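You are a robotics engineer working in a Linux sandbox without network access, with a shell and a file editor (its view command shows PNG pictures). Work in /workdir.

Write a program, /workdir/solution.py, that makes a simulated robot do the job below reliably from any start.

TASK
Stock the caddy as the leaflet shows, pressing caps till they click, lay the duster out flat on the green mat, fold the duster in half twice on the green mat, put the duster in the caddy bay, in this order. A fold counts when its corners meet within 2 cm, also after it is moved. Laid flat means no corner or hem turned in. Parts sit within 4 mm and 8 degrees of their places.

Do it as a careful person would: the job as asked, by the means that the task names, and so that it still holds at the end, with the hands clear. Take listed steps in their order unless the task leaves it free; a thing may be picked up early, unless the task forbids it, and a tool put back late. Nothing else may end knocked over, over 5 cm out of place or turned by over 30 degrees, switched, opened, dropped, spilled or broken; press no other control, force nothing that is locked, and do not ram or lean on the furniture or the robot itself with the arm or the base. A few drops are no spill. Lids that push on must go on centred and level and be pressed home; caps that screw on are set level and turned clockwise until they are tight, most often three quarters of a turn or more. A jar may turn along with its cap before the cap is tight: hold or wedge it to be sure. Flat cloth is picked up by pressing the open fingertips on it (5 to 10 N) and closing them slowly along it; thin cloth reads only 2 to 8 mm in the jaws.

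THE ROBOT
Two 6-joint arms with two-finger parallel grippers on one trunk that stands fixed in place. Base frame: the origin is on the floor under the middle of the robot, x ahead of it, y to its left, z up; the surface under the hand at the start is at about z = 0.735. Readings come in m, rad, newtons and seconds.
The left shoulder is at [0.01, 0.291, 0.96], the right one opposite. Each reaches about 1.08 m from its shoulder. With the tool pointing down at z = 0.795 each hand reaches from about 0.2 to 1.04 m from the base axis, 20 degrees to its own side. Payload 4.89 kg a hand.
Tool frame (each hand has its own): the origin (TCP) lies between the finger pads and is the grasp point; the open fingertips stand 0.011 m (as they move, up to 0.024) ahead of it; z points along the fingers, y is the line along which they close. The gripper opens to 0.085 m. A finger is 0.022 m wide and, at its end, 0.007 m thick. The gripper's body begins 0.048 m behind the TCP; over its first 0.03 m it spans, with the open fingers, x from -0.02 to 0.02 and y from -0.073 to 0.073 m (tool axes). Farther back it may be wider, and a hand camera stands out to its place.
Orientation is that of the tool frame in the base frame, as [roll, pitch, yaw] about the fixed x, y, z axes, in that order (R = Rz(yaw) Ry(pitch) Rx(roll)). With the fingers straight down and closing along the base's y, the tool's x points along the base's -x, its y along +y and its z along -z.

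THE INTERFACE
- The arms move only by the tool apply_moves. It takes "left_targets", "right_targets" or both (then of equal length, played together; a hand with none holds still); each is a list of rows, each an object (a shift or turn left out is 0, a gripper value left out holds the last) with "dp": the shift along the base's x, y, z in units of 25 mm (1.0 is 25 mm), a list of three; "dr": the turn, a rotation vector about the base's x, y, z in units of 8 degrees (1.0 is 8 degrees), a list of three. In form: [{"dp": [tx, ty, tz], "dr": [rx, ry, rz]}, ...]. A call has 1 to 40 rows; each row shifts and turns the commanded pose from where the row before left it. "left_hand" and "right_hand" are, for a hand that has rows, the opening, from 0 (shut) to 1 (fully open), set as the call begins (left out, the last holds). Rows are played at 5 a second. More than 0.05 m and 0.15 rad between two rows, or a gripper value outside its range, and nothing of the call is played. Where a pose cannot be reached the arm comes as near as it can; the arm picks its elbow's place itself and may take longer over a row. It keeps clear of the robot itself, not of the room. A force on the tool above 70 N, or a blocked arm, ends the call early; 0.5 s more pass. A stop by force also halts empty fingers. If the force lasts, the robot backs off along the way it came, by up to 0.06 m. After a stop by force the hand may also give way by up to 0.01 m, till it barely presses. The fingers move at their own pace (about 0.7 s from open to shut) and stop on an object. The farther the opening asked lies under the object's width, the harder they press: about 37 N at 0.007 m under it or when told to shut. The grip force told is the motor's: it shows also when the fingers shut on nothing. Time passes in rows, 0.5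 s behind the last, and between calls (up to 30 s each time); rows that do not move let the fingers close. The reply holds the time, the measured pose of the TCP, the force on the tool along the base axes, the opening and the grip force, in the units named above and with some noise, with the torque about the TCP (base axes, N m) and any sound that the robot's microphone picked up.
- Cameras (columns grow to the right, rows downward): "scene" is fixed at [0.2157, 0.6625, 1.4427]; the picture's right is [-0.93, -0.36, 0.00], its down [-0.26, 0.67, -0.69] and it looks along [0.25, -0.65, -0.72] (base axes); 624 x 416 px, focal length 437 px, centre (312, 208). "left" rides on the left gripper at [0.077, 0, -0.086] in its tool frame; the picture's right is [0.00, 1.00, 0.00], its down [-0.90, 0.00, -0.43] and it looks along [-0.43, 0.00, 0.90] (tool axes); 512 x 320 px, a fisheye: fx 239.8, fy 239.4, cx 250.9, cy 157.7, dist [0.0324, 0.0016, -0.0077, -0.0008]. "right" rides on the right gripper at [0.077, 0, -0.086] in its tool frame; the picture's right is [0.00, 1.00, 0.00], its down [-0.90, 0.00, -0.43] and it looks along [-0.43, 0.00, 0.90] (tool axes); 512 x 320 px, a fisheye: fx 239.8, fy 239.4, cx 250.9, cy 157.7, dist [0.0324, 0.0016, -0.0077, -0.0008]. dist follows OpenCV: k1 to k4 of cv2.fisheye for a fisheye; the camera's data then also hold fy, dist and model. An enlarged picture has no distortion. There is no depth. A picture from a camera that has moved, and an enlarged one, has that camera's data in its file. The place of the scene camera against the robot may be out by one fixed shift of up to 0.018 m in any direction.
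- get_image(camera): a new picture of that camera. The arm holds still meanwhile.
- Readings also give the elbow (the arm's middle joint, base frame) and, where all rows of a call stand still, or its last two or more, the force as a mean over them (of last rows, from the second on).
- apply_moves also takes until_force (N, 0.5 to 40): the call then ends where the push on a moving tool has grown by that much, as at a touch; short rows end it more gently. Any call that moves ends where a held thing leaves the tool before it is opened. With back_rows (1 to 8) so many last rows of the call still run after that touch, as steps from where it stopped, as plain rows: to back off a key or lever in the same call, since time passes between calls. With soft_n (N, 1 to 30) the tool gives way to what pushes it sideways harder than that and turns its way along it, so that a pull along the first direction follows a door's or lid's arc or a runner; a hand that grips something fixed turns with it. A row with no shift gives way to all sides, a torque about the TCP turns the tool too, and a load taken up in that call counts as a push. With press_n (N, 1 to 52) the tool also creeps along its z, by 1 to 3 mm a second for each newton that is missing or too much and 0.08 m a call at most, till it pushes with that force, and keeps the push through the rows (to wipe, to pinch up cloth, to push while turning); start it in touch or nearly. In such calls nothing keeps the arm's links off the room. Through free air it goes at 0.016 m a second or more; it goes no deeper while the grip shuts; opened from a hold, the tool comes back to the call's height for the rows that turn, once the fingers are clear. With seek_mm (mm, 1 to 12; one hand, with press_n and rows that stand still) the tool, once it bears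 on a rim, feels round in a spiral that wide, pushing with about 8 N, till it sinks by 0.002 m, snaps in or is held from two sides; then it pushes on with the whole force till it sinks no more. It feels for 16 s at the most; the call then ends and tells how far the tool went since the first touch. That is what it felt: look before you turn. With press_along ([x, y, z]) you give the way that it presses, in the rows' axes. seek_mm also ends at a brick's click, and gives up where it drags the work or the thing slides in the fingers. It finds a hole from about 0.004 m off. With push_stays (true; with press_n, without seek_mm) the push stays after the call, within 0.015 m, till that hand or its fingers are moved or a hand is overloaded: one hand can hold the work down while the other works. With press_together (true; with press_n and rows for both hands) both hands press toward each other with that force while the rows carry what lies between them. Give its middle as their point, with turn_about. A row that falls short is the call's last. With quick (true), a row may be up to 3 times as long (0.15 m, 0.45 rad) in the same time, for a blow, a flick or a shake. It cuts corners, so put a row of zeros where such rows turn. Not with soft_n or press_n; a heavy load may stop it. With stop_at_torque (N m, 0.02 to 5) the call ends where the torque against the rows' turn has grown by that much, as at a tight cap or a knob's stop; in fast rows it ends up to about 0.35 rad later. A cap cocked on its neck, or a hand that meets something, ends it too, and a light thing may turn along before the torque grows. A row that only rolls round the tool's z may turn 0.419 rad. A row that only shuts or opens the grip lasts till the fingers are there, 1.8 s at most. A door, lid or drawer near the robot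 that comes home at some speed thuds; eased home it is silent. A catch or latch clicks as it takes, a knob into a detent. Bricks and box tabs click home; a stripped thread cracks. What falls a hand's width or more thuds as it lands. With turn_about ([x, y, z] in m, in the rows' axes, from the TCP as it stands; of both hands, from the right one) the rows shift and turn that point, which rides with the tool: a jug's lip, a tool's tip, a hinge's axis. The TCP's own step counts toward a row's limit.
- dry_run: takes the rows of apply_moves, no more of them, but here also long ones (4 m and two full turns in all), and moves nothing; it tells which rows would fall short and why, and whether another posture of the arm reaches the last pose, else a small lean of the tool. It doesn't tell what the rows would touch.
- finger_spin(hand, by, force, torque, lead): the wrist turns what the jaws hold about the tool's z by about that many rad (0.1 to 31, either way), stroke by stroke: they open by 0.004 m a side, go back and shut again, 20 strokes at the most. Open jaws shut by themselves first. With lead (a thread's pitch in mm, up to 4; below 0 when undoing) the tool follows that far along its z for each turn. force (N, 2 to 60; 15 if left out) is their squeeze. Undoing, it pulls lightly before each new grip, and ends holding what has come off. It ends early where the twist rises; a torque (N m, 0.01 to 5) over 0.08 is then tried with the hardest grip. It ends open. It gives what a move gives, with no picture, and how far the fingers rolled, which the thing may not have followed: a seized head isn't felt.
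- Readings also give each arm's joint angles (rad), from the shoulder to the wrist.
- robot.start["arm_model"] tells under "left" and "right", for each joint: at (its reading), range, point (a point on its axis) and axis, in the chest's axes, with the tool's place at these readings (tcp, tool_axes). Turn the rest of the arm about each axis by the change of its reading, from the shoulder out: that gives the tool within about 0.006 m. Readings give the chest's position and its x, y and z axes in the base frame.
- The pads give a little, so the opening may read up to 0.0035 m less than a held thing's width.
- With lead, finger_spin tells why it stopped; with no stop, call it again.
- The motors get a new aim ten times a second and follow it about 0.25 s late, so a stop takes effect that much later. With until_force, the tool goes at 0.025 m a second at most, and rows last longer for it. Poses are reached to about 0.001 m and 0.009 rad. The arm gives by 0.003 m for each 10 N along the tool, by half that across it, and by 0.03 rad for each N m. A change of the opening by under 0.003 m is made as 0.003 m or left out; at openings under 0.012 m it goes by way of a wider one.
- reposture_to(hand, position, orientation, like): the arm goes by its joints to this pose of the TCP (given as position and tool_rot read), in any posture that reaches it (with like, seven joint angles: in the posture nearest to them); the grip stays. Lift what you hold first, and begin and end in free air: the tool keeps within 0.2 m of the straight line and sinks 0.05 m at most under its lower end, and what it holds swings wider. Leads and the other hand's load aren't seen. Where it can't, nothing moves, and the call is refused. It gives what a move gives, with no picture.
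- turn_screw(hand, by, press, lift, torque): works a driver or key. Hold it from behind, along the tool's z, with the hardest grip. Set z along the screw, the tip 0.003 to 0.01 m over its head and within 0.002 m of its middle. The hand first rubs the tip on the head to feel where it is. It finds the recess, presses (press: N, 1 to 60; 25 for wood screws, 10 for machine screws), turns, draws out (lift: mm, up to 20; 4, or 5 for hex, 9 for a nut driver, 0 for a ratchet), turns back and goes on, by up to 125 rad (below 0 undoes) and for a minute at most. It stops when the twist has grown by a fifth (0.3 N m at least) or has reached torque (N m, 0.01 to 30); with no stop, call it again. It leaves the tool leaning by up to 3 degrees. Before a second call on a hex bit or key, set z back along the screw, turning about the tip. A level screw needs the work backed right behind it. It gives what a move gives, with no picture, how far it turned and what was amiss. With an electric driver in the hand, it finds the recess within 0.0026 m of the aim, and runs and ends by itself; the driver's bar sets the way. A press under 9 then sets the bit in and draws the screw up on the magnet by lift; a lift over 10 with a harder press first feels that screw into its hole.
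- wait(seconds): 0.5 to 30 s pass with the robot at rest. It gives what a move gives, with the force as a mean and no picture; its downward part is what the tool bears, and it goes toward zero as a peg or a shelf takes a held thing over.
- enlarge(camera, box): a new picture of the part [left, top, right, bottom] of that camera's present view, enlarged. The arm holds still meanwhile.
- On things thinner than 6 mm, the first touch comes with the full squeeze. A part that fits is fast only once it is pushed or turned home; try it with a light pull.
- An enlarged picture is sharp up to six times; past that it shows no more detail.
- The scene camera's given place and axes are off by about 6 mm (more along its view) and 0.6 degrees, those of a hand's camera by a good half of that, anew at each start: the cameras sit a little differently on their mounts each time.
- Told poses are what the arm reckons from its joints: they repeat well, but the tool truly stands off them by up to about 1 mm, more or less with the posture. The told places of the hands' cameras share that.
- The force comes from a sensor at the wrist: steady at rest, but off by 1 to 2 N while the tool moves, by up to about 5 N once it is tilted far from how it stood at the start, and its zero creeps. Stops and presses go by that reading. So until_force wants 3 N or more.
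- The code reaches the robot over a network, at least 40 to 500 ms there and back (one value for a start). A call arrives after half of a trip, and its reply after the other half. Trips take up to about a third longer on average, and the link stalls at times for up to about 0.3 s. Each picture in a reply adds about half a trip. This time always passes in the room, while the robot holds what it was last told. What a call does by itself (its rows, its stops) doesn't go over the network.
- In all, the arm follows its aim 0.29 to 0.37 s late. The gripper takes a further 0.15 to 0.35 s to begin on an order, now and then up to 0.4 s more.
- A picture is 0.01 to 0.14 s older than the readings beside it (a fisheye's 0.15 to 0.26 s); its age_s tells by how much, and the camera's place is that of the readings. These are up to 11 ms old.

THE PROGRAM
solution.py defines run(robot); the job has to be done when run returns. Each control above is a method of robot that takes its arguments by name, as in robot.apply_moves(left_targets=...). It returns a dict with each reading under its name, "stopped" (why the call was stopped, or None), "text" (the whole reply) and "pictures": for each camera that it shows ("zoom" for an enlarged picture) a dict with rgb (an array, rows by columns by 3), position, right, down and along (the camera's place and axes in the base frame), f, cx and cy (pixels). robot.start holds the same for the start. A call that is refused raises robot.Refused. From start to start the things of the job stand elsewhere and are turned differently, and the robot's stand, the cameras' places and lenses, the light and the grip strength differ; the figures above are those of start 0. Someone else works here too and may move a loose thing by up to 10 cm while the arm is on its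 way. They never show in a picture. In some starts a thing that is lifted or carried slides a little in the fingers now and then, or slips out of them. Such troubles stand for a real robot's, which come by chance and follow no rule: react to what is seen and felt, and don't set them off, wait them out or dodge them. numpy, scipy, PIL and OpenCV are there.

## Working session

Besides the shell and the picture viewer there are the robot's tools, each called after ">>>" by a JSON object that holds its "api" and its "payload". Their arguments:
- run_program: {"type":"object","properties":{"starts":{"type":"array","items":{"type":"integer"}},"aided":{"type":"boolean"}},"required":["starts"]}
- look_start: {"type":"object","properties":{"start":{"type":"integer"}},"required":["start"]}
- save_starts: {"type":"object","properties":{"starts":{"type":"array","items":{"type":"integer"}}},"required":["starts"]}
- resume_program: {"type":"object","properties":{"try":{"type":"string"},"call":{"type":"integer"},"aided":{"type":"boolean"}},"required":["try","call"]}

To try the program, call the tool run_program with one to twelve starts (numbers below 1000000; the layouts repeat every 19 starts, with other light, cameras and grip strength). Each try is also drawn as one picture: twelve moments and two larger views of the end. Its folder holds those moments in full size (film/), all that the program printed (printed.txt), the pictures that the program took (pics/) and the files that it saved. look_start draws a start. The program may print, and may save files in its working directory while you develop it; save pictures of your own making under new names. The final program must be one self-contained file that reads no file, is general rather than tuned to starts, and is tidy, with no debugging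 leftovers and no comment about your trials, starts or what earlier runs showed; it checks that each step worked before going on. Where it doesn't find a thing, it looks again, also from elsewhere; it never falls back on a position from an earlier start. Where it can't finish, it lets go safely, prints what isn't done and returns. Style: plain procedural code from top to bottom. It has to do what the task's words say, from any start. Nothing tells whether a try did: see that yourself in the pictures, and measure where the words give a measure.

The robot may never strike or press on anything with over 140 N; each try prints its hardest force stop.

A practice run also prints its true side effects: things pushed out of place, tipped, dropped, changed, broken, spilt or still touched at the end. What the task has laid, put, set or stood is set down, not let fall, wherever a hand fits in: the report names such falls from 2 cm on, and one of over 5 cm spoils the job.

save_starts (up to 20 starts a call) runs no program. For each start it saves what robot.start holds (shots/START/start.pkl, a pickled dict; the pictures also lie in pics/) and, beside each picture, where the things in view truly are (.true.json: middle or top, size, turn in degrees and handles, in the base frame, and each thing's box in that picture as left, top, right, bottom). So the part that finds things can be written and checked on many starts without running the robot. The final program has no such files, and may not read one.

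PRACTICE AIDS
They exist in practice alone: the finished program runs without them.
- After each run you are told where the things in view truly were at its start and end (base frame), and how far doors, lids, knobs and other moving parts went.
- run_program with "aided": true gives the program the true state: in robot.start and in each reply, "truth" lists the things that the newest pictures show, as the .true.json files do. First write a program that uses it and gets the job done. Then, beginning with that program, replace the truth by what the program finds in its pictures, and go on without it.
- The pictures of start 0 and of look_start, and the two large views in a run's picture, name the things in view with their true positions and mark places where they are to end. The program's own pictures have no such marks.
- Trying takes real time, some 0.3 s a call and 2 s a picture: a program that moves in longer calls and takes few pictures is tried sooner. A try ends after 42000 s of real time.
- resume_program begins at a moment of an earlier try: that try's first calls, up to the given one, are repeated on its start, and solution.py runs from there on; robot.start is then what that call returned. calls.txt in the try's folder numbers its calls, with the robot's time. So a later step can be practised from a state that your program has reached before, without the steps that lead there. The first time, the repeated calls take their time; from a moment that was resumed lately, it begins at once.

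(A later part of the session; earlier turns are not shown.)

>>> {"api": "run_program", "payload": {"starts": [190,191,192,193,194,195,196,197,198,199,200,201]}}

```text
start 190: the program ran to its end; ended at 2088 s after 1290 calls; force stops 0; side effects: none; picture: runs/094_start190/film.png
truly, at the start (base frame, m): cleaning caddy middle [0.417, -0.156, 0.748], turned -88.0 degrees; cleaner bottle middle [0.706, -0.31, 0.779], turned -120.0 degrees; swab tube middle [0.391, -0.35, 0.77], turned -94.0 degrees; dusting brush middle [0.513, -0.306, 0.775], turned -5.0 degrees; air blower middle [0.398, -0.481, 0.787], turned 50.0 degrees; bottle cap middle [0.591, -0.359, 0.747], turned 0.0 degrees; tube cap middle [0.521, -0.357, 0.745], turned -156.0 degrees; brush cap middle [0.323, -0.324, 0.749], turned 140.0 degrees; duster middle [0.694, -0.178, 0.755], its own corners [[0.612, -0.231, 0.739], [0.607, -0.146, 0.741], [0.744, -0.201, 0.755], [0.746, -0.27, 0.736]], 21% lying open; green mat top [0.458, 0.171, 0.737], turned -86.0 degrees; caddy bay top [0.393, -0.156, 0.741], turned -88.0 degrees; radio housing middle [0.563, -0.574, 0.795], turned -86.0 degrees; short antenna middle [0.628, -0.499, 0.784], turned 94.0 degrees; antenna holder middle [0.628, -0.499, 0.747], turned -86.0 degrees; channel knob middle [0.46, -0.531, 0.745], turned 94.0 degrees; leaflet middle [0.796, 0.153, 0.868], turned -86.0 degrees
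truly, at the end (base frame, m): cleaning caddy middle [0.419, -0.156, 0.748], turned -88.0 degrees; cleaner bottle middle [0.517, -0.079, 0.785], turned -81.0 degrees; swab tube middle [0.519, -0.127, 0.776], turned -10.0 degrees; dusting brush middle [0.521, -0.171, 0.781], turned 157.0 degrees; air blower middle [0.522, -0.221, 0.793], turned 174.0 degrees; bottle cap middle [0.517, -0.079, 0.826], turned 55.0 degrees; tube cap middle [0.519, -0.127, 0.807], turned -158.0 degrees; brush cap middle [0.521, -0.171, 0.807], turned 22.0 degrees; duster middle [0.407, -0.171, 0.745], its own corners [[0.343, -0.1, 0.75], [0.342, -0.111, 0.755], [0.333, -0.101, 0.744], [0.337, -0.104, 0.752]], 27% lying open; green mat top [0.458, 0.171, 0.737], turned -86.0 degrees; caddy bay top [0.394, -0.157, 0.741], turned -88.0 degrees; red tape gun middle [0.407, 0.482, 0.764], turned 14.0 degrees; radio housing middle [0.563, -0.574, 0.795], turned -86.0 degrees; short antenna middle [0.628, -0.499, 0.784], turned 94.0 degrees; channel knob middle [0.46, -0.531, 0.745], turned 94.0 degrees; spares carton right top flap middle [0.468, 0.703, 0.74], turned to -0.0 degrees (shut 90.0, open 0.0)
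truly, parts that move: spares carton right top flap turns from 90 (shut) to 0 (open) degrees: -0 at the start, -0 to -0 on the way, -0 at the end; spares carton back top flap turns from 90 (shut) to 0 (open) degrees: 0 at the start, 0 to 0 on the way, 0 at the end; spares carton right wall turns from 90 (shut) to 0 (open) degrees: 2 at the start, 2 to 2 on the way, 2 at the end; spares carton back wall turns from 90 (shut) to 0 (open) degrees: 178 at the start, 178 to 178 on the way, 178 at the end; spares carton right bottom flap turns from 90 (shut) to 0 (open) degrees: -0 at the start, -0 to -0 on the way, -0 at the end

start 191: the program ran to its end; ended at 1631 s after 831 calls; force stops 0; side effects: none; picture: runs/094_start191/film.png
truly, at the start (base frame, m): cleaning caddy middle [0.565, -0.132, 0.748], turned -87.0 degrees; cleaner bottle middle [0.499, -0.41, 0.779], turned -176.0 degrees; swab tube middle [0.617, -0.461, 0.77], turned 43.0 degrees; dusting brush middle [0.84, -0.267, 0.775], turned -11.0 degrees; air blower middle [0.647, -0.348, 0.787], turned -141.0 degrees; bottle cap middle [0.498, -0.324, 0.747], turned 63.0 degrees; tube cap middle [0.708, -0.272, 0.745], turned 56.0 degrees; brush cap middle [0.674, -0.422, 0.749], turned -103.0 degrees; duster middle [0.831, -0.123, 0.755], its own corners [[0.77, -0.166, 0.736], [0.747, -0.094, 0.756], [0.919, -0.096, 0.736], [0.895, -0.179, 0.743]], 23% lying open; green mat top [0.624, 0.196, 0.737], turned -87.0 degrees; caddy bay top [0.541, -0.134, 0.741], turned -87.0 degrees; channel knob middle [0.615, -0.505, 0.745], turned 93.0 degrees; radio housing middle [0.717, -0.55, 0.795], turned -87.0 degrees; volume knob middle [0.589, -0.587, 0.743], turned 93.0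 degrees; short antenna middle [0.784, -0.477, 0.784], turned 93.0 degrees; antenna holder middle [0.784, -0.477, 0.747], turned -87.0 degrees
truly, at the end (base frame, m): cleaning caddy middle [0.567, -0.132, 0.748], turned -87.0 degrees; cleaner bottle middle [0.663, -0.053, 0.785], turned -144.0 degrees; swab tube middle [0.666, -0.101, 0.776], turned 82.0 degrees; dusting brush middle [0.669, -0.145, 0.781], turned 58.0 degrees; air blower middle [0.672, -0.195, 0.793], turned -42.0 degrees; bottle cap middle [0.663, -0.053, 0.826], turned 93.0 degrees; tube cap middle [0.666, -0.101, 0.807], turned 45.0 degrees; brush cap middle [0.669, -0.145, 0.807], turned 172.0 degrees; duster middle [0.555, -0.148, 0.745], its own corners [[0.479, -0.088, 0.752], [0.479, -0.085, 0.742], [0.48, -0.081, 0.742], [0.482, -0.082, 0.744]], 27% lying open; green mat top [0.624, 0.196, 0.737], turned -87.0 degrees; caddy bay top [0.542, -0.134, 0.741], turned -87.0 degrees; red tape gun middle [0.578, 0.508, 0.764], turned 13.0 degrees; spares carton right bottom flap middle [0.463, 0.718, 0.74], turned to -0.0 degrees (shut 90.0, open 0.0); spares carton back bottom flap middle [0.457, 0.753, 0.747], turned to 0.0 degrees (shut 90.0, open 0.0); channel knob middle [0.615, -0.505, 0.745], turned 93.0 degrees; spares carton right wall middle [0.553, 0.723, 0.74], turned to 2.0 degrees (shut 90.0, open 0.0)
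truly, parts that move: spares carton right bottom flap turns from 90 (shut) to 0 (open) degrees: -0 at the start, -0 to -0 on the way, -0 at the end; spares carton back bottom flap turns from 90 (shut) to 0 (open) degrees: 0 at the start, 0 to 0 on the way, 0 at the end; spares carton right wall turns from 90 (shut) to 0 (open) degrees: 2 at the start, 2 to 2 on the way, 2 at the end; spares carton back wall turns from 90 (shut) to 0 (open) degrees: 178 at the start, 178 to 178 on the way, 178 at the end; spares carton right top flap turns from 90 (shut) to 0 (open) degrees: -0 at the start, -0 to -0 on the way, -0 at the end; spares carton back top flap turns from 90 (shut) to 0 (open) degrees: 0 at the start, 0 to 0 on the way, 0 at the end

start 192: the program ran to its end; ended at 1787 s after 1099 calls; force stops 0; side effects: none; picture: runs/094_start192/film.png
truly, at the start (base frame, m): cleaning caddy middle [0.475, -0.072, 0.749], turned 140.0 degrees; cleaner bottle middle [0.577, -0.262, 0.779], turned 0.0 degrees; swab tube middle [0.833, -0.131, 0.77], turned 77.0 degrees; dusting brush middle [0.528, -0.29, 0.775], turned 178.0 degrees; air blower middle [0.412, -0.404, 0.787], turned 27.0 degrees; bottle cap middle [0.669, -0.326, 0.747], turned -144.0 degrees; tube cap middle [0.627, -0.388, 0.745], turned 21.0 degrees; brush cap middle [0.844, -0.256, 0.749], turned -104.0 degrees; duster middle [0.736, -0.087, 0.755], its own corners [[0.677, -0.132, 0.736], [0.651, -0.062, 0.756], [0.822, -0.056, 0.736], [0.803, -0.14, 0.743]], 23% lying open; green mat top [0.515, 0.222, 0.737], turned -85.0 degrees; caddy bay top [0.49, -0.053, 0.742], turned 140.0 degrees; short antenna middle [0.704, -0.443, 0.784], turned 95.0 degrees;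 radio housing middle [0.641, -0.519, 0.795], turned -85.0 degrees; antenna holder middle [0.704, -0.443, 0.747], turned -85.0 degrees; channel knob middle [0.537, -0.479, 0.745], turned 95.0 degrees; volume knob middle [0.515, -0.561, 0.743], turned 95.0 degrees
truly, at the end (base frame, m): cleaning caddy middle [0.476, -0.07, 0.749], turned 140.0 degrees; cleaner bottle middle [0.467, -0.196, 0.785], turned 84.0 degrees; swab tube middle [0.431, -0.165, 0.776], turned -97.0 degrees; dusting brush middle [0.398, -0.136, 0.781], turned 137.0 degrees; air blower middle [0.358, -0.105, 0.793], turned 5.0 degrees; bottle cap middle [0.467, -0.196, 0.826], turned -100.0 degrees; tube cap middle [0.431, -0.165, 0.807], turned -10.0 degrees; brush cap middle [0.398, -0.136, 0.807], turned -117.0 degrees; duster middle [0.485, -0.074, 0.747], its own corners [[0.47, 0.021, 0.761], [0.479, 0.024, 0.751], [0.471, 0.023, 0.752], [0.471, 0.022, 0.744]], 27% lying open; green mat top [0.515, 0.222, 0.737], turned -85.0 degrees; caddy bay top [0.492, -0.052, 0.742], turned 140.0 degrees; red tape gun middle [0.455, 0.532, 0.764], turned 15.0 degrees; radio housing middle [0.641, -0.519, 0.795], turned -85.0 degrees; channel knob middle [0.537, -0.479, 0.745], turned 95.0 degrees; volume knob middle [0.515, -0.561, 0.743], turned 95.0 degrees; spares carton right wall middle [0.42, 0.745, 0.74], turned to 2.0 degrees (shut 90.0, open 0.0)
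truly, parts that move: spares carton right wall turns from 90 (shut) to 0 (open) degrees: 2 at the start, 2 to 2 on the way, 2 at the end; spares carton right top flap turns from 90 (shut) to 0 (open) degrees: -0 at the start, -0 to -0 on the way, -0 at the end; spares carton back wall turns from 90 (shut) to 0 (open) degrees: 178 at the start, 178 to 178 on the way, 178 at the end; spares carton back top flap turns from 90 (shut) to 0 (open) degrees: 0 at the start, 0 to 0 on the way, 0 at the end; spares carton right bottom flap turns from 90 (shut) to 0 (open) degrees: -0 at the start, -0 to -0 on the way, -0 at the end

start 193: the program ran to its end; ended at 365 s after 301 calls; force stops 0; side effects: none; picture: runs/094_start193/film.png
truly, at the start (base frame, m): cleaning caddy middle [0.483, -0.076, 0.749], turned -8.0 degrees; cleaner bottle middle [0.679, -0.266, 0.779], turned 90.0 degrees; swab tube middle [0.621, -0.363, 0.77], turned -79.0 degrees; dusting brush middle [0.394, -0.436, 0.775], turned -48.0 degrees; air blower middle [0.46, -0.406, 0.787], turned -134.0 degrees; bottle cap middle [0.475, -0.286, 0.747], turned 101.0 degrees; tube cap middle [0.686, -0.358, 0.745], turned 106.0 degrees; brush cap middle [0.829, -0.255, 0.749], turned -89.0 degrees; duster middle [0.73, -0.116, 0.755], its own corners [[0.672, -0.162, 0.736], [0.645, -0.092, 0.756], [0.816, -0.084, 0.736], [0.798, -0.168, 0.743]], 23% lying open; green mat top [0.505, 0.19, 0.737], turned -84.0 degrees; caddy bay top [0.48, -0.1, 0.742], turned -8.0 degrees; leaflet middle [0.844, 0.206, 0.868], turned -83.0 degrees; short antenna middle [0.703, -0.472, 0.784], turned 96.0 degrees; radio housing middle [0.641, -0.549, 0.795], turned -84.0 degrees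; channel knob middle [0.536, -0.51, 0.745], turned 96.0 degrees; antenna holder middle [0.703, -0.472, 0.747], turned -84.0 degrees
truly, at the end (base frame, m): cleaning caddy middle [0.483, -0.076, 0.749], turned -8.0 degrees; cleaner bottle middle [0.423, 0.034, 0.787], turned 116.0 degrees; swab tube middle [0.471, 0.027, 0.778], turned -79.0 degrees; dusting brush middle [0.514, 0.021, 0.783], turned -41.0 degrees; air blower middle [0.46, -0.406, 0.787], turned -134.0 degrees; bottle cap middle [0.423, 0.033, 0.828], turned 58.0 degrees; tube cap middle [0.471, 0.027, 0.81], turned 127.0 degrees; brush cap middle [0.829, -0.255, 0.749], turned -89.0 degrees; duster middle [0.73, -0.116, 0.755], its own corners [[0.672, -0.162, 0.736], [0.645, -0.092, 0.756], [0.816, -0.084, 0.736], [0.798, -0.168, 0.743]], 23% lying open; green mat top [0.505, 0.19, 0.737], turned -84.0 degrees; caddy bay top [0.48, -0.1, 0.742], turned -8.0 degrees; red tape gun middle [0.441, 0.499, 0.764], turned 16.0 degrees; channel knob middle [0.536, -0.51, 0.745], turned 96.0 degrees; radio housing middle [0.641, -0.549, 0.795], turned -84.0 degrees; spares carton right wall middle [0.403, 0.712, 0.74], turned to 2.0 degrees (shut 90.0, open 0.0); spares carton right top flap middle [0.493, 0.722, 0.74], turned to -0.0 degrees (shut 90.0, open 0.0)
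truly, parts that move: spares carton right wall turns from 90 (shut) to 0 (open) degrees: 2 at the start, 2 to 2 on the way, 2 at the end; spares carton right top flap turns from 90 (shut) to 0 (open) degrees: -0 at the start, -0 to -0 on the way, -0 at the end; spares carton back wall turns from 90 (shut) to 0 (open) degrees: 178 at the start, 178 to 178 on the way, 178 at the end; spares carton back top flap turns from 90 (shut) to 0 (open) degrees: 0 at the start, 0 to 0 on the way, 0 at the end
not done: stock the caddy; make room on the mat; lay the duster flat, fold it twice and put it in the bay; put the caddy back; check the caddy - the brush is not to be found

start 194: the program ran to its end; ended at 1143 s after 686 calls; force stops 0; side effects: none; picture: runs/094_start194/film.png
truly, at the start (base frame, m): cleaning caddy middle [0.434, -0.035, 0.749], turned 15.0 degrees; cleaner bottle middle [0.686, -0.258, 0.779], turned 174.0 degrees; swab tube middle [0.332, -0.275, 0.77], turned -112.0 degrees; dusting brush middle [0.371, -0.35, 0.775], turned -29.0 degrees; air blower middle [0.32, -0.519, 0.787], turned 99.0 degrees; bottle cap middle [0.538, -0.222, 0.747], turned 150.0 degrees; tube cap middle [0.356, -0.423, 0.745], turned 83.0 degrees; brush cap middle [0.609, -0.357, 0.749], turned -76.0 degrees; duster middle [0.669, -0.2, 0.757], its own corners [[0.614, -0.227, 0.736], [0.59, -0.154, 0.736], [0.736, -0.223, 0.748], [0.76, -0.273, 0.748]], 20% lying open; green mat top [0.465, 0.179, 0.737], turned -89.0 degrees; caddy bay top [0.44, -0.059, 0.742], turned 15.0 degrees; short antenna middle [0.6, -0.499, 0.784], turned 91.0 degrees; radio housing middle [0.531, -0.57, 0.795], turned -89.0 degrees; antenna holder middle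 [0.6, -0.499, 0.747], turned -89.0 degrees; channel knob middle [0.43, -0.522, 0.745], turned 91.0 degrees; leaflet middle [0.794, 0.158, 0.868], turned -89.0 degrees
truly, at the end (base frame, m): cleaning caddy middle [0.433, -0.035, 0.749], turned 15.0 degrees; cleaner bottle middle [0.335, 0.042, 0.788], turned 105.0 degrees; swab tube middle [0.381, 0.055, 0.778], turned -46.0 degrees; dusting brush middle [0.424, 0.066, 0.784], turned -3.0 degrees; air blower middle [0.473, 0.079, 0.796], turned 151.0 degrees; bottle cap middle [0.335, 0.041, 0.828], turned 168.0 degrees; tube cap middle [0.381, 0.054, 0.81], turned 157.0 degrees; brush cap middle [0.424, 0.066, 0.81], turned -89.0 degrees; duster middle [0.424, -0.04, 0.747], its own corners [[0.512, -0.084, 0.742], [0.513, -0.083, 0.75], [0.51, -0.093, 0.75], [0.512, -0.08, 0.753]], 26% lying open; green mat top [0.465, 0.179, 0.737], turned -89.0 degrees; caddy bay top [0.439, -0.059, 0.742], turned 15.0 degrees; radio housing middle [0.531, -0.57, 0.795], turned -89.0 degrees; red tape gun middle [0.429, 0.493, 0.764], turned 11.0 degrees; short antenna middle [0.6, -0.499, 0.784], turned 91.0 degrees; channel knob middle [0.43, -0.522, 0.745], turned 91.0 degrees; spares carton right top flap middle [0.501, 0.71, 0.74], turned to -0.0 degrees (shut 90.0, open 0.0)
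truly, parts that move: spares carton right top flap turns from 90 (shut) to 0 (open) degrees: -0 at the start, -0 to -0 on the way, -0 at the end; spares carton right wall turns from 90 (shut) to 0 (open) degrees: 2 at the start, 2 to 2 on the way, 2 at the end; spares carton back wall turns from 90 (shut) to 0 (open) degrees: 178 at the start, 178 to 178 on the way, 178 at the end; spares carton back top flap turns from 90 (shut) to 0 (open) degrees: 0 at the start, 0 to 0 on the way, 0 at the end; spares carton right bottom flap turns from 90 (shut) to 0 (open) degrees: -0 at the start, -0 to -0 on the way, -0 at the end

start 195: the program ran to its end; ended at 1286 s after 730 calls; force stops 0; side effects: none; picture: runs/094_start195/film.png
truly, at the start (base frame, m): cleaning caddy middle [0.469, -0.051, 0.749], turned 176.0 degrees; cleaner bottle middle [0.514, -0.304, 0.779], turned -54.0 degrees; swab tube middle [0.421, -0.316, 0.77], turned -65.0 degrees; dusting brush middle [0.62, -0.139, 0.775], turned -63.0 degrees; air blower middle [0.795, -0.251, 0.787], turned 152.0 degrees; bottle cap middle [0.701, -0.277, 0.747], turned -35.0 degrees; tube cap middle [0.576, -0.314, 0.745], turned 58.0 degrees; brush cap middle [0.74, -0.372, 0.749], turned 121.0 degrees; duster middle [0.774, -0.115, 0.755], its own corners [[0.708, -0.15, 0.736], [0.695, -0.076, 0.756], [0.865, -0.099, 0.736], [0.831, -0.179, 0.743]], 23% lying open; green mat top [0.609, 0.227, 0.737], turned -94.0 degrees; caddy bay top [0.471, -0.027, 0.742], turned 176.0 degrees; short antenna middle [0.683, -0.461, 0.784], turned 86.0 degrees; radio housing middle [0.608, -0.525, 0.795], turned -94.0 degrees; antenna holder middle [0.683, -0.461, 0.747], turned -94.0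 degrees; channel knob middle [0.512, -0.468, 0.745], turned 86.0 degrees; leaflet middle [0.944, 0.161, 0.868], turned -94.0 degrees
truly, at the end (base frame, m): cleaning caddy middle [0.469, -0.052, 0.749], turned 176.0 degrees; cleaner bottle middle [0.535, -0.158, 0.785], turned -34.0 degrees; swab tube middle [0.488, -0.154, 0.776], turned -122.0 degrees; dusting brush middle [0.444, -0.151, 0.781], turned -70.0 degrees; air blower middle [0.393, -0.147, 0.793], turned 101.0 degrees; bottle cap middle [0.535, -0.159, 0.826], turned -16.0 degrees; tube cap middle [0.488, -0.155, 0.807], turned 56.0 degrees; brush cap middle [0.444, -0.151, 0.807], turned -135.0 degrees; duster middle [0.454, -0.046, 0.747], its own corners [[0.534, 0.005, 0.752], [0.531, 0.016, 0.758], [0.537, 0.018, 0.744], [0.521, 0.013, 0.755]], 27% lying open; green mat top [0.609, 0.227, 0.737], turned -94.0 degrees; caddy bay top [0.47, -0.027, 0.742], turned 176.0 degrees; radio housing middle [0.608, -0.525, 0.795], turned -94.0 degrees; channel knob middle [0.512, -0.468, 0.745], turned 86.0 degrees; red tape gun middle [0.602, 0.542, 0.764], turned 6.0 degrees; volume knob middle [0.476, -0.545, 0.743], turned 86.0 degrees; short antenna middle [0.683, -0.461, 0.784], turned 86.0 degrees
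truly, parts that move: spares carton right bottom flap turns from 90 (shut) to 0 (open) degrees: -0 at the start, -0 to -0 on the way, -0 at the end; spares carton back bottom flap turns from 90 (shut) to 0 (open) degrees: 0 at the start, 0 to 0 on the way, 0 at the end; spares carton right wall turns from 90 (shut) to 0 (open) degrees: 2 at the start, 2 to 2 on the way, 2 at the end; spares carton back wall turns from 90 (shut) to 0 (open) degrees: 178 at the start, 178 to 178 on the way, 178 at the end; spares carton right top flap turns from 90 (shut) to 0 (open) degrees: -0 at the start, -0 to -0 on the way, -0 at the end; spares carton back top flap turns from 90 (shut) to 0 (open) degrees: 0 at the start, 0 to 0 on the way, 0 at the end

start 196: the program ran to its end; ended at 1374 s after 904 calls; force stops 0; side effects: none; picture: runs/094_start196/film.png
truly, at the start (base frame, m): cleaning caddy middle [0.45, 0.02, 0.749], turned 1.0 degrees; cleaner bottle middle [0.683, -0.187, 0.779], turned 134.0 degrees; swab tube middle [0.416, -0.159, 0.77], turned -113.0 degrees; dusting brush middle [0.42, -0.247, 0.775], turned 179.0 degrees; air blower middle [0.491, -0.188, 0.787], turned -41.0 degrees; bottle cap middle [0.605, -0.207, 0.747], turned 1.0 degrees; tube cap middle [0.619, -0.076, 0.745], turned 112.0 degrees; brush cap middle [0.729, -0.095, 0.749], turned 32.0 degrees; duster middle [0.709, 0.032, 0.755], its own corners [[0.651, -0.014, 0.736], [0.624, 0.056, 0.756], [0.795, 0.064, 0.736], [0.777, -0.02, 0.743]], 23% lying open; green mat top [0.484, 0.338, 0.737], turned -84.0 degrees; caddy bay top [0.45, -0.005, 0.742], turned 1.0 degrees; short antenna middle [0.683, -0.324, 0.784], turned 96.0 degrees; leaflet middle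 [0.825, 0.335, 0.868], turned -84.0 degrees; radio housing middle [0.621, -0.401, 0.795], turned -84.0 degrees; channel knob middle [0.516, -0.363, 0.745], turned 96.0 degrees; antenna holder middle [0.683, -0.324, 0.747], turned -84.0 degrees
truly, at the end (base frame, m): cleaning caddy middle [0.451, 0.021, 0.749], turned 2.0 degrees; cleaner bottle middle [0.374, 0.119, 0.787], turned 80.0 degrees; swab tube middle [0.422, 0.121, 0.777], turned 137.0 degrees; dusting brush middle [0.466, 0.123, 0.782], turned 172.0 degrees; air blower middle [0.516, 0.124, 0.793], turned -87.0 degrees; bottle cap middle [0.374, 0.119, 0.828], turned 39.0 degrees; tube cap middle [0.422, 0.121, 0.809], turned 67.0 degrees; brush cap middle [0.467, 0.123, 0.808], turned -39.0 degrees; duster middle [0.445, 0.022, 0.747], its own corners [[0.518, -0.046, 0.752], [0.521, -0.032, 0.751], [0.526, -0.034, 0.742], [0.524, -0.03, 0.749]], 26% lying open; green mat top [0.484, 0.338, 0.737], turned -84.0 degrees; caddy bay top [0.451, -0.004, 0.742], turned 2.0 degrees; radio housing middle [0.621, -0.401, 0.795], turned -84.0 degrees; red tape gun middle [0.419, 0.647, 0.764], turned 16.0 degrees; volume knob middle [0.495, -0.445, 0.743], turned 96.0 degrees; channel knob middle [0.516, -0.363, 0.745], turned 96.0 degrees; short antenna middle [0.683, -0.324, 0.784], turned 96.0 degrees
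truly, parts that move: spares carton right top flap turns from 90 (shut) to 0 (open) degrees: -0 at the start, -0 to -0 on the way, -0 at the end; spares carton right wall turns from 90 (shut) to 0 (open) degrees: 2 at the start, 2 to 2 on the way, 2 at the end; spares carton right bottom flap turns from 90 (shut) to 0 (open) degrees: -0 at the start, -0 to -0 on the way, -0 at the end; spares carton back wall turns from 90 (shut) to 0 (open) degrees: 178 at the start, 178 to 178 on the way, 178 at the end

start 197: the program ran to its end; ended at 350 s after 281 calls; force stops 0; side effects: none; picture: runs/094_start197/film.png
truly, at the start (base frame, m): cleaning caddy middle [0.384, -0.002, 0.749], turned -139.0 degrees; cleaner bottle middle [0.674, -0.213, 0.779], turned -175.0 degrees; swab tube middle [0.334, -0.25, 0.77], turned 103.0 degrees; dusting brush middle [0.44, -0.383, 0.775], turned 88.0 degrees; air blower middle [0.49, -0.305, 0.787], turned -16.0 degrees; bottle cap middle [0.261, -0.252, 0.747], turned 122.0 degrees; tube cap middle [0.351, -0.376, 0.745], turned 124.0 degrees; brush cap middle [0.694, -0.37, 0.749], turned 123.0 degrees; duster middle [0.668, -0.136, 0.751], its own corners [[0.597, -0.162, 0.736], [0.562, -0.099, 0.748], [0.751, -0.135, 0.736], [0.731, -0.206, 0.736]], 27% lying open; green mat top [0.455, 0.22, 0.737], turned -91.0 degrees; caddy bay top [0.368, 0.016, 0.742], turned -139.0 degrees; short antenna middle [0.564, -0.463, 0.784], turned 89.0 degrees; leaflet middle [0.787, 0.184, 0.868], turned -90.0 degrees; radio housing middle [0.493, -0.531, 0.795], turned -91.0 degrees; antenna holder middle [0.564, -0.463, 0.747], turned -91.0 degrees; channel knob middle [0.394, -0.479, 0.745], turned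 89.0 degrees
truly, at the end (base frame, m): cleaning caddy middle [0.384, -0.002, 0.749], turned -139.0 degrees; cleaner bottle middle [0.507, -0.03, 0.785], turned 129.0 degrees; swab tube middle [0.471, -0.061, 0.776], turned 136.0 degrees; dusting brush middle [0.437, -0.09, 0.781], turned 132.0 degrees; air blower middle [0.49, -0.305, 0.787], turned -16.0 degrees; bottle cap middle [0.507, -0.03, 0.826], turned 152.0 degrees; tube cap middle [0.471, -0.061, 0.807], turned -177.0 degrees; brush cap middle [0.694, -0.37, 0.749], turned 123.0 degrees; duster middle [0.668, -0.136, 0.751], its own corners [[0.597, -0.162, 0.736], [0.562, -0.099, 0.748], [0.751, -0.135, 0.736], [0.731, -0.206, 0.736]], 27% lying open; green mat top [0.455, 0.22, 0.737], turned -91.0 degrees; caddy bay top [0.368, 0.016, 0.742], turned -139.0 degrees; radio housing middle [0.493, -0.531, 0.795], turned -91.0 degrees; short antenna middle [0.564, -0.463, 0.784], turned 89.0 degrees; red tape gun middle [0.432, 0.535, 0.764], turned 9.0 degrees; channel knob middle [0.394, -0.479, 0.745], turned 89.0 degrees; antenna holder middle [0.564, -0.463, 0.747], turned -91.0 degrees
truly, parts that move: spares carton right top flap turns from 90 (shut) to 0 (open) degrees: -0 at the start, -0 to -0 on the way, -0 at the end; spares carton back wall turns from 90 (shut) to 0 (open) degrees: 178 at the start, 178 to 178 on the way, 178 at the end; spares carton back top flap turns from 90 (shut) to 0 (open) degrees: 0 at the start, 0 to 0 on the way, 0 at the end
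not done: stock the caddy; make room on the mat; lay the duster flat, fold it twice and put it in the bay; put the caddy back; check the caddy - an arm ran into something

start 198: the program ran to its end; ended at 1291 s after 766 calls; force stops 0; side effects: none; picture: runs/094_start198/film.png
truly, at the start (base frame, m): cleaning caddy middle [0.427, 0.073, 0.749], turned -13.0 degrees; cleaner bottle middle [0.548, -0.149, 0.779], turned -127.0 degrees; swab tube middle [0.617, -0.165, 0.77], turned -22.0 degrees; dusting brush middle [0.503, -0.336, 0.775], turned 158.0 degrees; air blower middle [0.398, -0.262, 0.787], turned -16.0 degrees; bottle cap middle [0.714, -0.2, 0.747], turned -107.0 degrees; tube cap middle [0.316, -0.268, 0.745], turned -72.0 degrees; brush cap middle [0.557, -0.217, 0.749], turned 40.0 degrees; duster middle [0.69, -0.027, 0.755], its own corners [[0.627, -0.066, 0.736], [0.608, 0.007, 0.756], [0.779, -0.004, 0.736], [0.751, -0.086, 0.743]], 23% lying open; green mat top [0.502, 0.304, 0.737], turned -90.0 degrees; caddy bay top [0.422, 0.05, 0.742], turned -13.0 degrees; short antenna middle [0.622, -0.377, 0.784], turned 90.0 degrees; radio housing middle [0.552, -0.447, 0.795], turned -90.0 degrees; leaflet middle [0.832, 0.282, 0.868], turned -92.0 degrees; antenna holder middle [0.622, -0.377, 0.747], turned -90.0 degrees; channel knob middle [0.452, -0.396, 0.745], turned 90.0 degrees
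truly, at the end (base frame, m): cleaning caddy middle [0.426, 0.073, 0.749], turned -13.0 degrees; cleaner bottle middle [0.376, 0.187, 0.788], turned -33.0 degrees; swab tube middle [0.422, 0.177, 0.778], turned -35.0 degrees; dusting brush middle [0.466, 0.167, 0.784], turned 148.0 degrees; air blower middle [0.515, 0.156, 0.796], turned -32.0 degrees; bottle cap middle [0.376, 0.187, 0.828], turned -49.0 degrees; tube cap middle [0.422, 0.176, 0.81], turned -101.0 degrees; brush cap middle [0.466, 0.166, 0.81], turned -62.0 degrees; duster middle [0.417, 0.074, 0.747], its own corners [[0.479, -0.002, 0.743], [0.475, 0.001, 0.762], [0.469, -0.012, 0.751], [0.477, -0.005, 0.744]], 26% lying open; green mat top [0.502, 0.304, 0.737], turned -90.0 degrees; caddy bay top [0.421, 0.049, 0.742], turned -13.0 degrees; radio housing middle [0.552, -0.447, 0.795], turned -90.0 degrees; red tape gun middle [0.474, 0.618, 0.764], turned 10.0 degrees; channel knob middle [0.452, -0.396, 0.745], turned 90.0 degrees; short antenna middle [0.622, -0.377, 0.784], turned 90.0 degrees; volume knob middle [0.421, -0.476, 0.743], turned 90.0 degrees
truly, parts that move: spares carton right wall turns from 90 (shut) to 0 (open) degrees: 2 at the start, 2 to 2 on the way, 2 at the end; spares carton right top flap turns from 90 (shut) to 0 (open) degrees: -0 at the start, -0 to -0 on the way, -0 at the end; spares carton right bottom flap turns from 90 (shut) to 0 (open) degrees: -0 at the start, -0 to -0 on the way, -0 at the end; spares carton back top flap turns from 90 (shut) to 0 (open) degrees: 0 at the start, 0 to 0 on the way, 0 at the end

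start 199: the program ran to its end; ended at 1111 s after 641 calls; force stops 0; side effects: none; picture: runs/094_start199/film.png
truly, at the start (base frame, m): cleaning caddy middle [0.499, 0.014, 0.749], turned 22.0 degrees; cleaner bottle middle [0.436, -0.324, 0.779], turned 172.0 degrees; swab tube middle [0.665, -0.183, 0.77], turned -115.0 degrees; dusting brush middle [0.682, -0.348, 0.775], turned 102.0 degrees; air blower middle [0.781, -0.234, 0.787], turned -26.0 degrees; bottle cap middle [0.403, -0.267, 0.747], turned -64.0 degrees; tube cap middle [0.487, -0.407, 0.745], turned -170.0 degrees; brush cap middle [0.392, -0.182, 0.749], turned 173.0 degrees; duster middle [0.791, -0.118, 0.756], its own corners [[0.739, -0.153, 0.736], [0.708, -0.086, 0.736], [0.819, -0.141, 0.784], [0.84, -0.211, 0.736]], 20% lying open; green mat top [0.544, 0.23, 0.737], turned -86.0 degrees; caddy bay top [0.509, -0.009, 0.742], turned 22.0 degrees; short antenna middle [0.719, -0.438, 0.784], turned 94.0 degrees; antenna holder middle [0.719, -0.438, 0.747], turned -86.0 degrees; radio housing middle [0.655, -0.513, 0.795], turned -86.0 degrees; channel knob middle [0.551, -0.471, 0.745], turned 94.0 degrees; leaflet middle [0.884, 0.216, 0.868], turned -86.0 degrees
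truly, at the end (base frame, m): cleaning caddy middle [0.5, 0.013, 0.749], turned 22.0 degrees; cleaner bottle middle [0.394, 0.077, 0.788], turned 108.0 degrees; swab tube middle [0.438, 0.095, 0.778], turned -103.0 degrees; dusting brush middle [0.479, 0.113, 0.784], turned 142.0 degrees; air blower middle [0.525, 0.132, 0.796], turned -66.0 degrees; bottle cap middle [0.394, 0.076, 0.828], turned -168.0 degrees; tube cap middle [0.438, 0.095, 0.81], turned -132.0 degrees; brush cap middle [0.479, 0.112, 0.81], turned 72.0 degrees; duster middle [0.488, 0.008, 0.747], its own corners [[0.58, -0.028, 0.751], [0.579, -0.021, 0.749], [0.582, -0.022, 0.742], [0.58, -0.014, 0.75]], 26% lying open; green mat top [0.544, 0.23, 0.737], turned -86.0 degrees; caddy bay top [0.51, -0.01, 0.742], turned 22.0 degrees; red tape gun middle [0.489, 0.541, 0.764], turned 14.0 degrees; channel knob middle [0.551, -0.471, 0.745], turned 94.0 degrees; radio housing middle [0.655, -0.513, 0.795], turned -86.0 degrees; volume knob middle [0.528, -0.553, 0.743], turned 94.0 degrees; spares carton right wall middle [0.459, 0.755, 0.74], turned to 2.0 degrees (shut 90.0, open 0.0)
truly, parts that move: spares carton right wall turns from 90 (shut) to 0 (open) degrees: 2 at the start, 2 to 2 on the way, 2 at the end; spares carton right bottom flap turns from 90 (shut) to 0 (open) degrees: -0 at the start, -0 to -0 on the way, -0 at the end; spares carton back wall turns from 90 (shut) to 0 (open) degrees: 178 at the start, 178 to 178 on the way, 178 at the end; spares carton right top flap turns from 90 (shut) to 0 (open) degrees: -0 at the start, -0 to -0 on the way, -0 at the end; spares carton back top flap turns from 90 (shut) to 0 (open) degrees: 0 at the start, 0 to 0 on the way, 0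 at the end

start 200: the program ran to its end; ended at 1055 s after 688 calls; force stops 0; side effects: none; picture: runs/094_start200/film.png
truly, at the start (base frame, m): cleaning caddy middle [0.559, -0.126, 0.749], turned -173.0 degrees; cleaner bottle middle [0.831, -0.364, 0.779], turned -97.0 degrees; swab tube middle [0.428, -0.458, 0.77], turned 99.0 degrees; dusting brush middle [0.749, -0.344, 0.775], turned 35.0 degrees; air blower middle [0.669, -0.457, 0.787], turned 7.0 degrees; bottle cap middle [0.688, -0.343, 0.747], turned 108.0 degrees; tube cap middle [0.62, -0.521, 0.745], turned -6.0 degrees; brush cap middle [0.437, -0.565, 0.749], turned 157.0 degrees; duster middle [0.78, -0.197, 0.755], its own corners [[0.716, -0.236, 0.736], [0.698, -0.163, 0.756], [0.869, -0.175, 0.736], [0.841, -0.257, 0.743]], 23% lying open; green mat top [0.593, 0.134, 0.737], turned -91.0 degrees; caddy bay top [0.556, -0.102, 0.742], turned -173.0 degrees; radio housing middle [0.64, -0.617, 0.795], turned -91.0 degrees; short antenna middle [0.711, -0.548, 0.784], turned 89.0 degrees; channel knob middle [0.541, -0.566, 0.745], turned 89.0 degrees; antenna holder middle [0.711, -0.548, 0.747], turned -91.0 degrees; volume knob middle [0.51, -0.646, 0.743], turned 89.0 degrees
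truly, at the end (base frame, m): cleaning caddy middle [0.558, -0.127, 0.749], turned -173.0 degrees; cleaner bottle middle [0.644, -0.217, 0.785], turned -117.0 degrees; swab tube middle [0.597, -0.224, 0.776], turned 176.0 degrees; dusting brush middle [0.554, -0.229, 0.781], turned 46.0 degrees; air blower middle [0.504, -0.236, 0.793], turned 30.0 degrees; bottle cap middle [0.644, -0.217, 0.826], turned 121.0 degrees; tube cap middle [0.597, -0.224, 0.807], turned 91.0 degrees; brush cap middle [0.554, -0.23, 0.807], turned 93.0 degrees; duster middle [0.541, -0.115, 0.746], its own corners [[0.604, -0.039, 0.744], [0.604, -0.04, 0.745], [0.604, -0.041, 0.76], [0.596, -0.035, 0.76]], 27% lying open; green mat top [0.593, 0.134, 0.737], turned -91.0 degrees; caddy bay top [0.555, -0.103, 0.742], turned -173.0 degrees; spares carton right bottom flap middle [0.463, 0.665, 0.74], turned to -0.0 degrees (shut 90.0, open 0.0); spares carton back bottom flap middle [0.46, 0.7, 0.747], turned to 0.0 degrees (shut 90.0, open 0.0); spares carton right wall middle [0.553, 0.664, 0.74], turned to 2.0 degrees (shut 90.0, open 0.0); red tape gun middle [0.565, 0.448, 0.764], turned 9.0 degrees; spares carton back wall middle [0.554, 0.699, 0.747], turned to 178.0 degrees (shut 90.0, open 0.0)
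truly, parts that move: spares carton right bottom flap turns from 90 (shut) to 0 (open) degrees: -0 at the start, -0 to -0 on the way, -0 at the end; spares carton back bottom flap turns from 90 (shut) to 0 (open) degrees: 0 at the start, 0 to 0 on the way, 0 at the end; spares carton right wall turns from 90 (shut) to 0 (open) degrees: 2 at the start, 2 to 2 on the way, 2 at the end; spares carton back wall turns from 90 (shut) to 0 (open) degrees: 178 at the start, 178 to 178 on the way, 178 at the end; spares carton right top flap turns from 90 (shut) to 0 (open) degrees: -0 at the start, -0 to -0 on the way, -0 at the end; spares carton back top flap turns from 90 (shut) to 0 (open) degrees: 0 at the start, 0 to 0 on the way, 0 at the end

start 201: the program ran to its end; ended at 1146 s after 689 calls; force stops 0; side effects: none; picture: runs/094_start201/film.png
truly, at the start (base frame, m): cleaning caddy middle [0.452, 0.062, 0.749], turned -106.0 degrees; cleaner bottle middle [0.529, -0.115, 0.779], turned 40.0 degrees; swab tube middle [0.666, -0.192, 0.77], turned -98.0 degrees; dusting brush middle [0.401, -0.302, 0.775], turned 24.0 degrees; air blower middle [0.541, -0.282, 0.787], turned -162.0 degrees; bottle cap middle [0.403, -0.122, 0.747], turned -128.0 degrees; tube cap middle [0.336, -0.199, 0.745], turned 25.0 degrees; brush cap middle [0.763, -0.317, 0.749], turned -132.0 degrees; duster middle [0.693, -0.084, 0.755], its own corners [[0.641, -0.099, 0.736], [0.617, -0.038, 0.736], [0.718, -0.108, 0.784], [0.728, -0.184, 0.736]], 20% lying open; green mat top [0.537, 0.274, 0.737], turned -93.0 degrees; caddy bay top [0.428, 0.069, 0.742], turned -106.0 degrees; short antenna middle [0.62, -0.413, 0.784], turned 87.0 degrees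; radio housing middle [0.546, -0.478, 0.795], turned -93.0 degrees; antenna holder middle [0.62, -0.413, 0.747], turned -93.0 degrees; leaflet middle [0.874, 0.237, 0.868], turned -94.0 degrees; channel knob middle [0.449, -0.422, 0.745], turned 87.0 degrees
truly, at the end (base frame, m): cleaning caddy middle [0.452, 0.063, 0.749], turned -105.0 degrees; cleaner bottle middle [0.569, 0.108, 0.787], turned 39.0 degrees; swab tube middle [0.557, 0.061, 0.777], turned -78.0 degrees; dusting brush middle [0.545, 0.019, 0.782], turned 101.0 degrees; air blower middle [0.532, -0.029, 0.793], turned -89.0 degrees; bottle cap middle [0.569, 0.107, 0.828], turned -158.0 degrees; tube cap middle [0.557, 0.061, 0.809], turned -43.0 degrees; brush cap middle [0.545, 0.019, 0.808], turned 147.0 degrees; duster middle [0.441, 0.05, 0.746], its own corners [[0.395, 0.139, 0.754], [0.394, 0.136, 0.751], [0.393, 0.137, 0.744], [0.387, 0.129, 0.753]], 26% lying open; green mat top [0.537, 0.274, 0.737], turned -93.0 degrees; caddy bay top [0.429, 0.07, 0.742], turned -105.0 degrees; radio housing middle [0.546, -0.478, 0.795], turned -93.0 degrees; red tape gun middle [0.525, 0.589, 0.764], turned 7.0 degrees; channel knob middle [0.449, -0.422, 0.745], turned 87.0 degrees; short antenna middle [0.62, -0.413, 0.784], turned 87.0 degrees; volume knob middle [0.415, -0.5, 0.743], turned 87.0 degrees
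truly, parts that move: spares carton right bottom flap turns from 90 (shut) to 0 (open) degrees: -0 at the start, -0 to -0 on the way, -0 at the end; spares carton right wall turns from 90 (shut) to 0 (open) degrees: 2 at the start, 2 to 2 on the way, 2 at the end; spares carton back bottom flap turns from 90 (shut) to 0 (open) degrees: 0 at the start, 0 to 0 on the way, 0 at the end; spares carton back wall turns from 90 (shut) to 0 (open) degrees: 178 at the start, 178 to 178 on the way, 178 at the end; spares carton right top flap turns from 90 (shut) to 0 (open) degrees: -0 at the start, -0 to -0 on the way, -0 at the end; spares carton back top flap turns from 90 (shut) to 0 (open) degrees: 0 at the start, 0 to 0 on the way, 0 at the end
```

```bash
cd /workdir; ls runs/094_start193 runs/094_start193/pics | tail -100 | tr '\n' ' '; echo; sed -n '150,240p' runs/094_start193/calls.txt | awk '{printf "%s:%s:%s ",$1,$2,substr($4,1,3)}'; echo; tail -62 runs/094_start197/calls.txt | awk '{printf "%s:%s:%s ",$1,$2,substr($4,1,3)}'; ls runs/094_start197/pics | tail -6; ls runs/094_start197/film
```

```text
118_zoom.json 118_zoom.png 122_zoom.json 122_zoom.png 128_zoom.json 128_zoom.png 129_zoom.json 129_zoom.png 138_zoom.json 138_zoom.png 139_zoom.json 139_zoom.png 149_zoom.json 149_zoom.png 153_zoom.json 153_zoom.png 157_zoom.json 157_zoom.png 162_zoom.json 162_zoom.png 166_zoom.json 166_zoom.png 170_zoom.json 170_zoom.png 176_zoom.json 176_zoom.png 177_zoom.json 177_zoom.png 187_zoom.json 187_zoom.png 188_zoom.json 188_zoom.png 192_zoom.json 192_zoom.png 196_zoom.json 196_zoom.png 201_zoom.json 201_zoom.png 204_zoom.json 204_zoom.png 210_zoom.json 210_zoom.png 211_zoom.json 211_zoom.png 220_zoom.json 220_zoom.png 221_zoom.json 221_zoom.png 230_zoom.json 230_zoom.png 234_zoom.json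 234_zoom.png 238_zoom.json 238_zoom.png 241_zoom.json 241_zoom.png 247_zoom.json 247_zoom.png 248_zoom.json 248_zoom.png 257_zoom.json 257_zoom.png 258_zoom.json 258_zoom.png 269_zoom.json 269_zoom.png 270_zoom.json 270_zoom.png 275_zoom.json 275_zoom.png 279_zoom.json 279_zoom.png 283_zoom.json 283_zoom.png 287_zoom.json 287_zoom.png 292_zoom.json 292_zoom.png 296_zoom.json 296_zoom.png 300_zoom.json 300_zoom.png 304_zoom.json 304_zoom.png 308_zoom.json 308_zoom.png 313_zoom.json 313_zoom.png 317_zoom.json 317_zoom.png 321_zoom.json 321_zoom.png 326_zoom.json 326_zoom.png 330_zoom.json 330_zoom.png 334_zoom.json 334_zoom.png 338_zoom.json 338_zoom.png 
150:173.2:enl 151:173.3:enl 152:174.9:app 153:176.5:app 154:178.0:app 155:179.4:app 156:181.1:app 157:181.2:dry 158:185.0:app 159:185.9:app 160:185.9:enl 161:186.1:enl 162:186.4:dry 163:190.5:app 164:191.3:app 165:191.4:enl 166:191.5:dry 167:193.1:app 168:194.0:app 169:194.0:enl 170:194.3:dry 171:196.0:app 172:196.9:app 173:196.9:enl 174:198.2:app 175:202.9:app 176:202.9:enl 177:205.4:app 178:207.1:app 179:210.5:app 180:211.4:app 181:211.4:enl 182:211.6:enl 183:212.8:app 184:214.8:app 185:216.3:app 186:217.8:app 187:217.8:dry 188:221.7:app 189:222.5:app 190:222.6:enl 191:222.7:enl 192:226.9:app 193:228.4:app 194:230.1:app 195:231.2:app 196:231.9:dry 197:235.2:app 198:236.0:app 199:236.1:enl 200:236.2:dry 201:237.8:app 202:238.7:app 203:238.7:enl 204:239.7:dry 205:241.6:app 206:242.4:app 207:242.5:enl 208:243.7:app 209:247.2:app 210:247.2:enl 211:249.4:app 212:251.2:app 213:254.9:app 214:255.8:app 215:255.8:enl 216:256.0:enl 217:257.7:app 218:259.8:app 219:261.2:app 220:262.9:app 221:262.9:dry 222:266.8:app 223:267.7:app 224:267.7:enl 225:267.9:enl 226:271.9:app 227:275.6:app 228:277.9:app 229:279.7:app 230:281.2:app 231:282.9:app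 232:282.9:dry 233:286.8:app 234:287.6:app 235:287.7:enl 236:287.9:enl 237:288.9:dry 238:293.6:app 239:294.4:app 240:294.5:enl 
220:263.9:app 221:267.1:app 222:268.1:app 223:268.2:enl 224:268.5:enl 225:269.8:app 226:271.9:app 227:273.5:app 228:275.0:app 229:275.2:dry 230:279.1:app 231:280.1:app 232:280.2:enl 233:280.5:enl 234:284.8:app 235:286.4:app 236:288.2:app 237:289.9:app 238:291.1:app 239:297.2:dry 240:300.5:app 241:301.5:app 242:301.6:enl 243:301.9:dry 244:303.7:app 245:304.6:app 246:304.7:enl 247:305.8:dry 248:307.8:app 249:308.7:app 250:308.9:enl 251:310.2:app 252:313.8:app 253:313.9:enl 254:316.5:app 255:318.2:app 256:321.0:app 257:321.9:app 258:322.1:enl 259:322.4:enl 260:324.3:app 261:326.4:app 262:328.1:app 263:329.9:app 264:330.0:dry 265:334.0:app 266:334.9:app 267:335.1:enl 268:335.4:enl 269:336.4:dry 270:339.3:app 271:340.2:app 272:340.4:enl 273:340.6:dry 274:342.3:app 275:343.3:app 276:343.4:enl 277:343.9:dry 278:344.0:dry 279:346.4:app 280:347.4:app 281:349.9:app 306_zoom.json
306_zoom.png
310_zoom.json
310_zoom.png
314_zoom.json
314_zoom.png
00_0s.png
01_25s.png
02_41s.png
03_65s.png
04_82s.png
05_106s.png
06_125s.png
07_160s.png
08_192s.png
09_239s.png
10_285s.png
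11_350s.png
```

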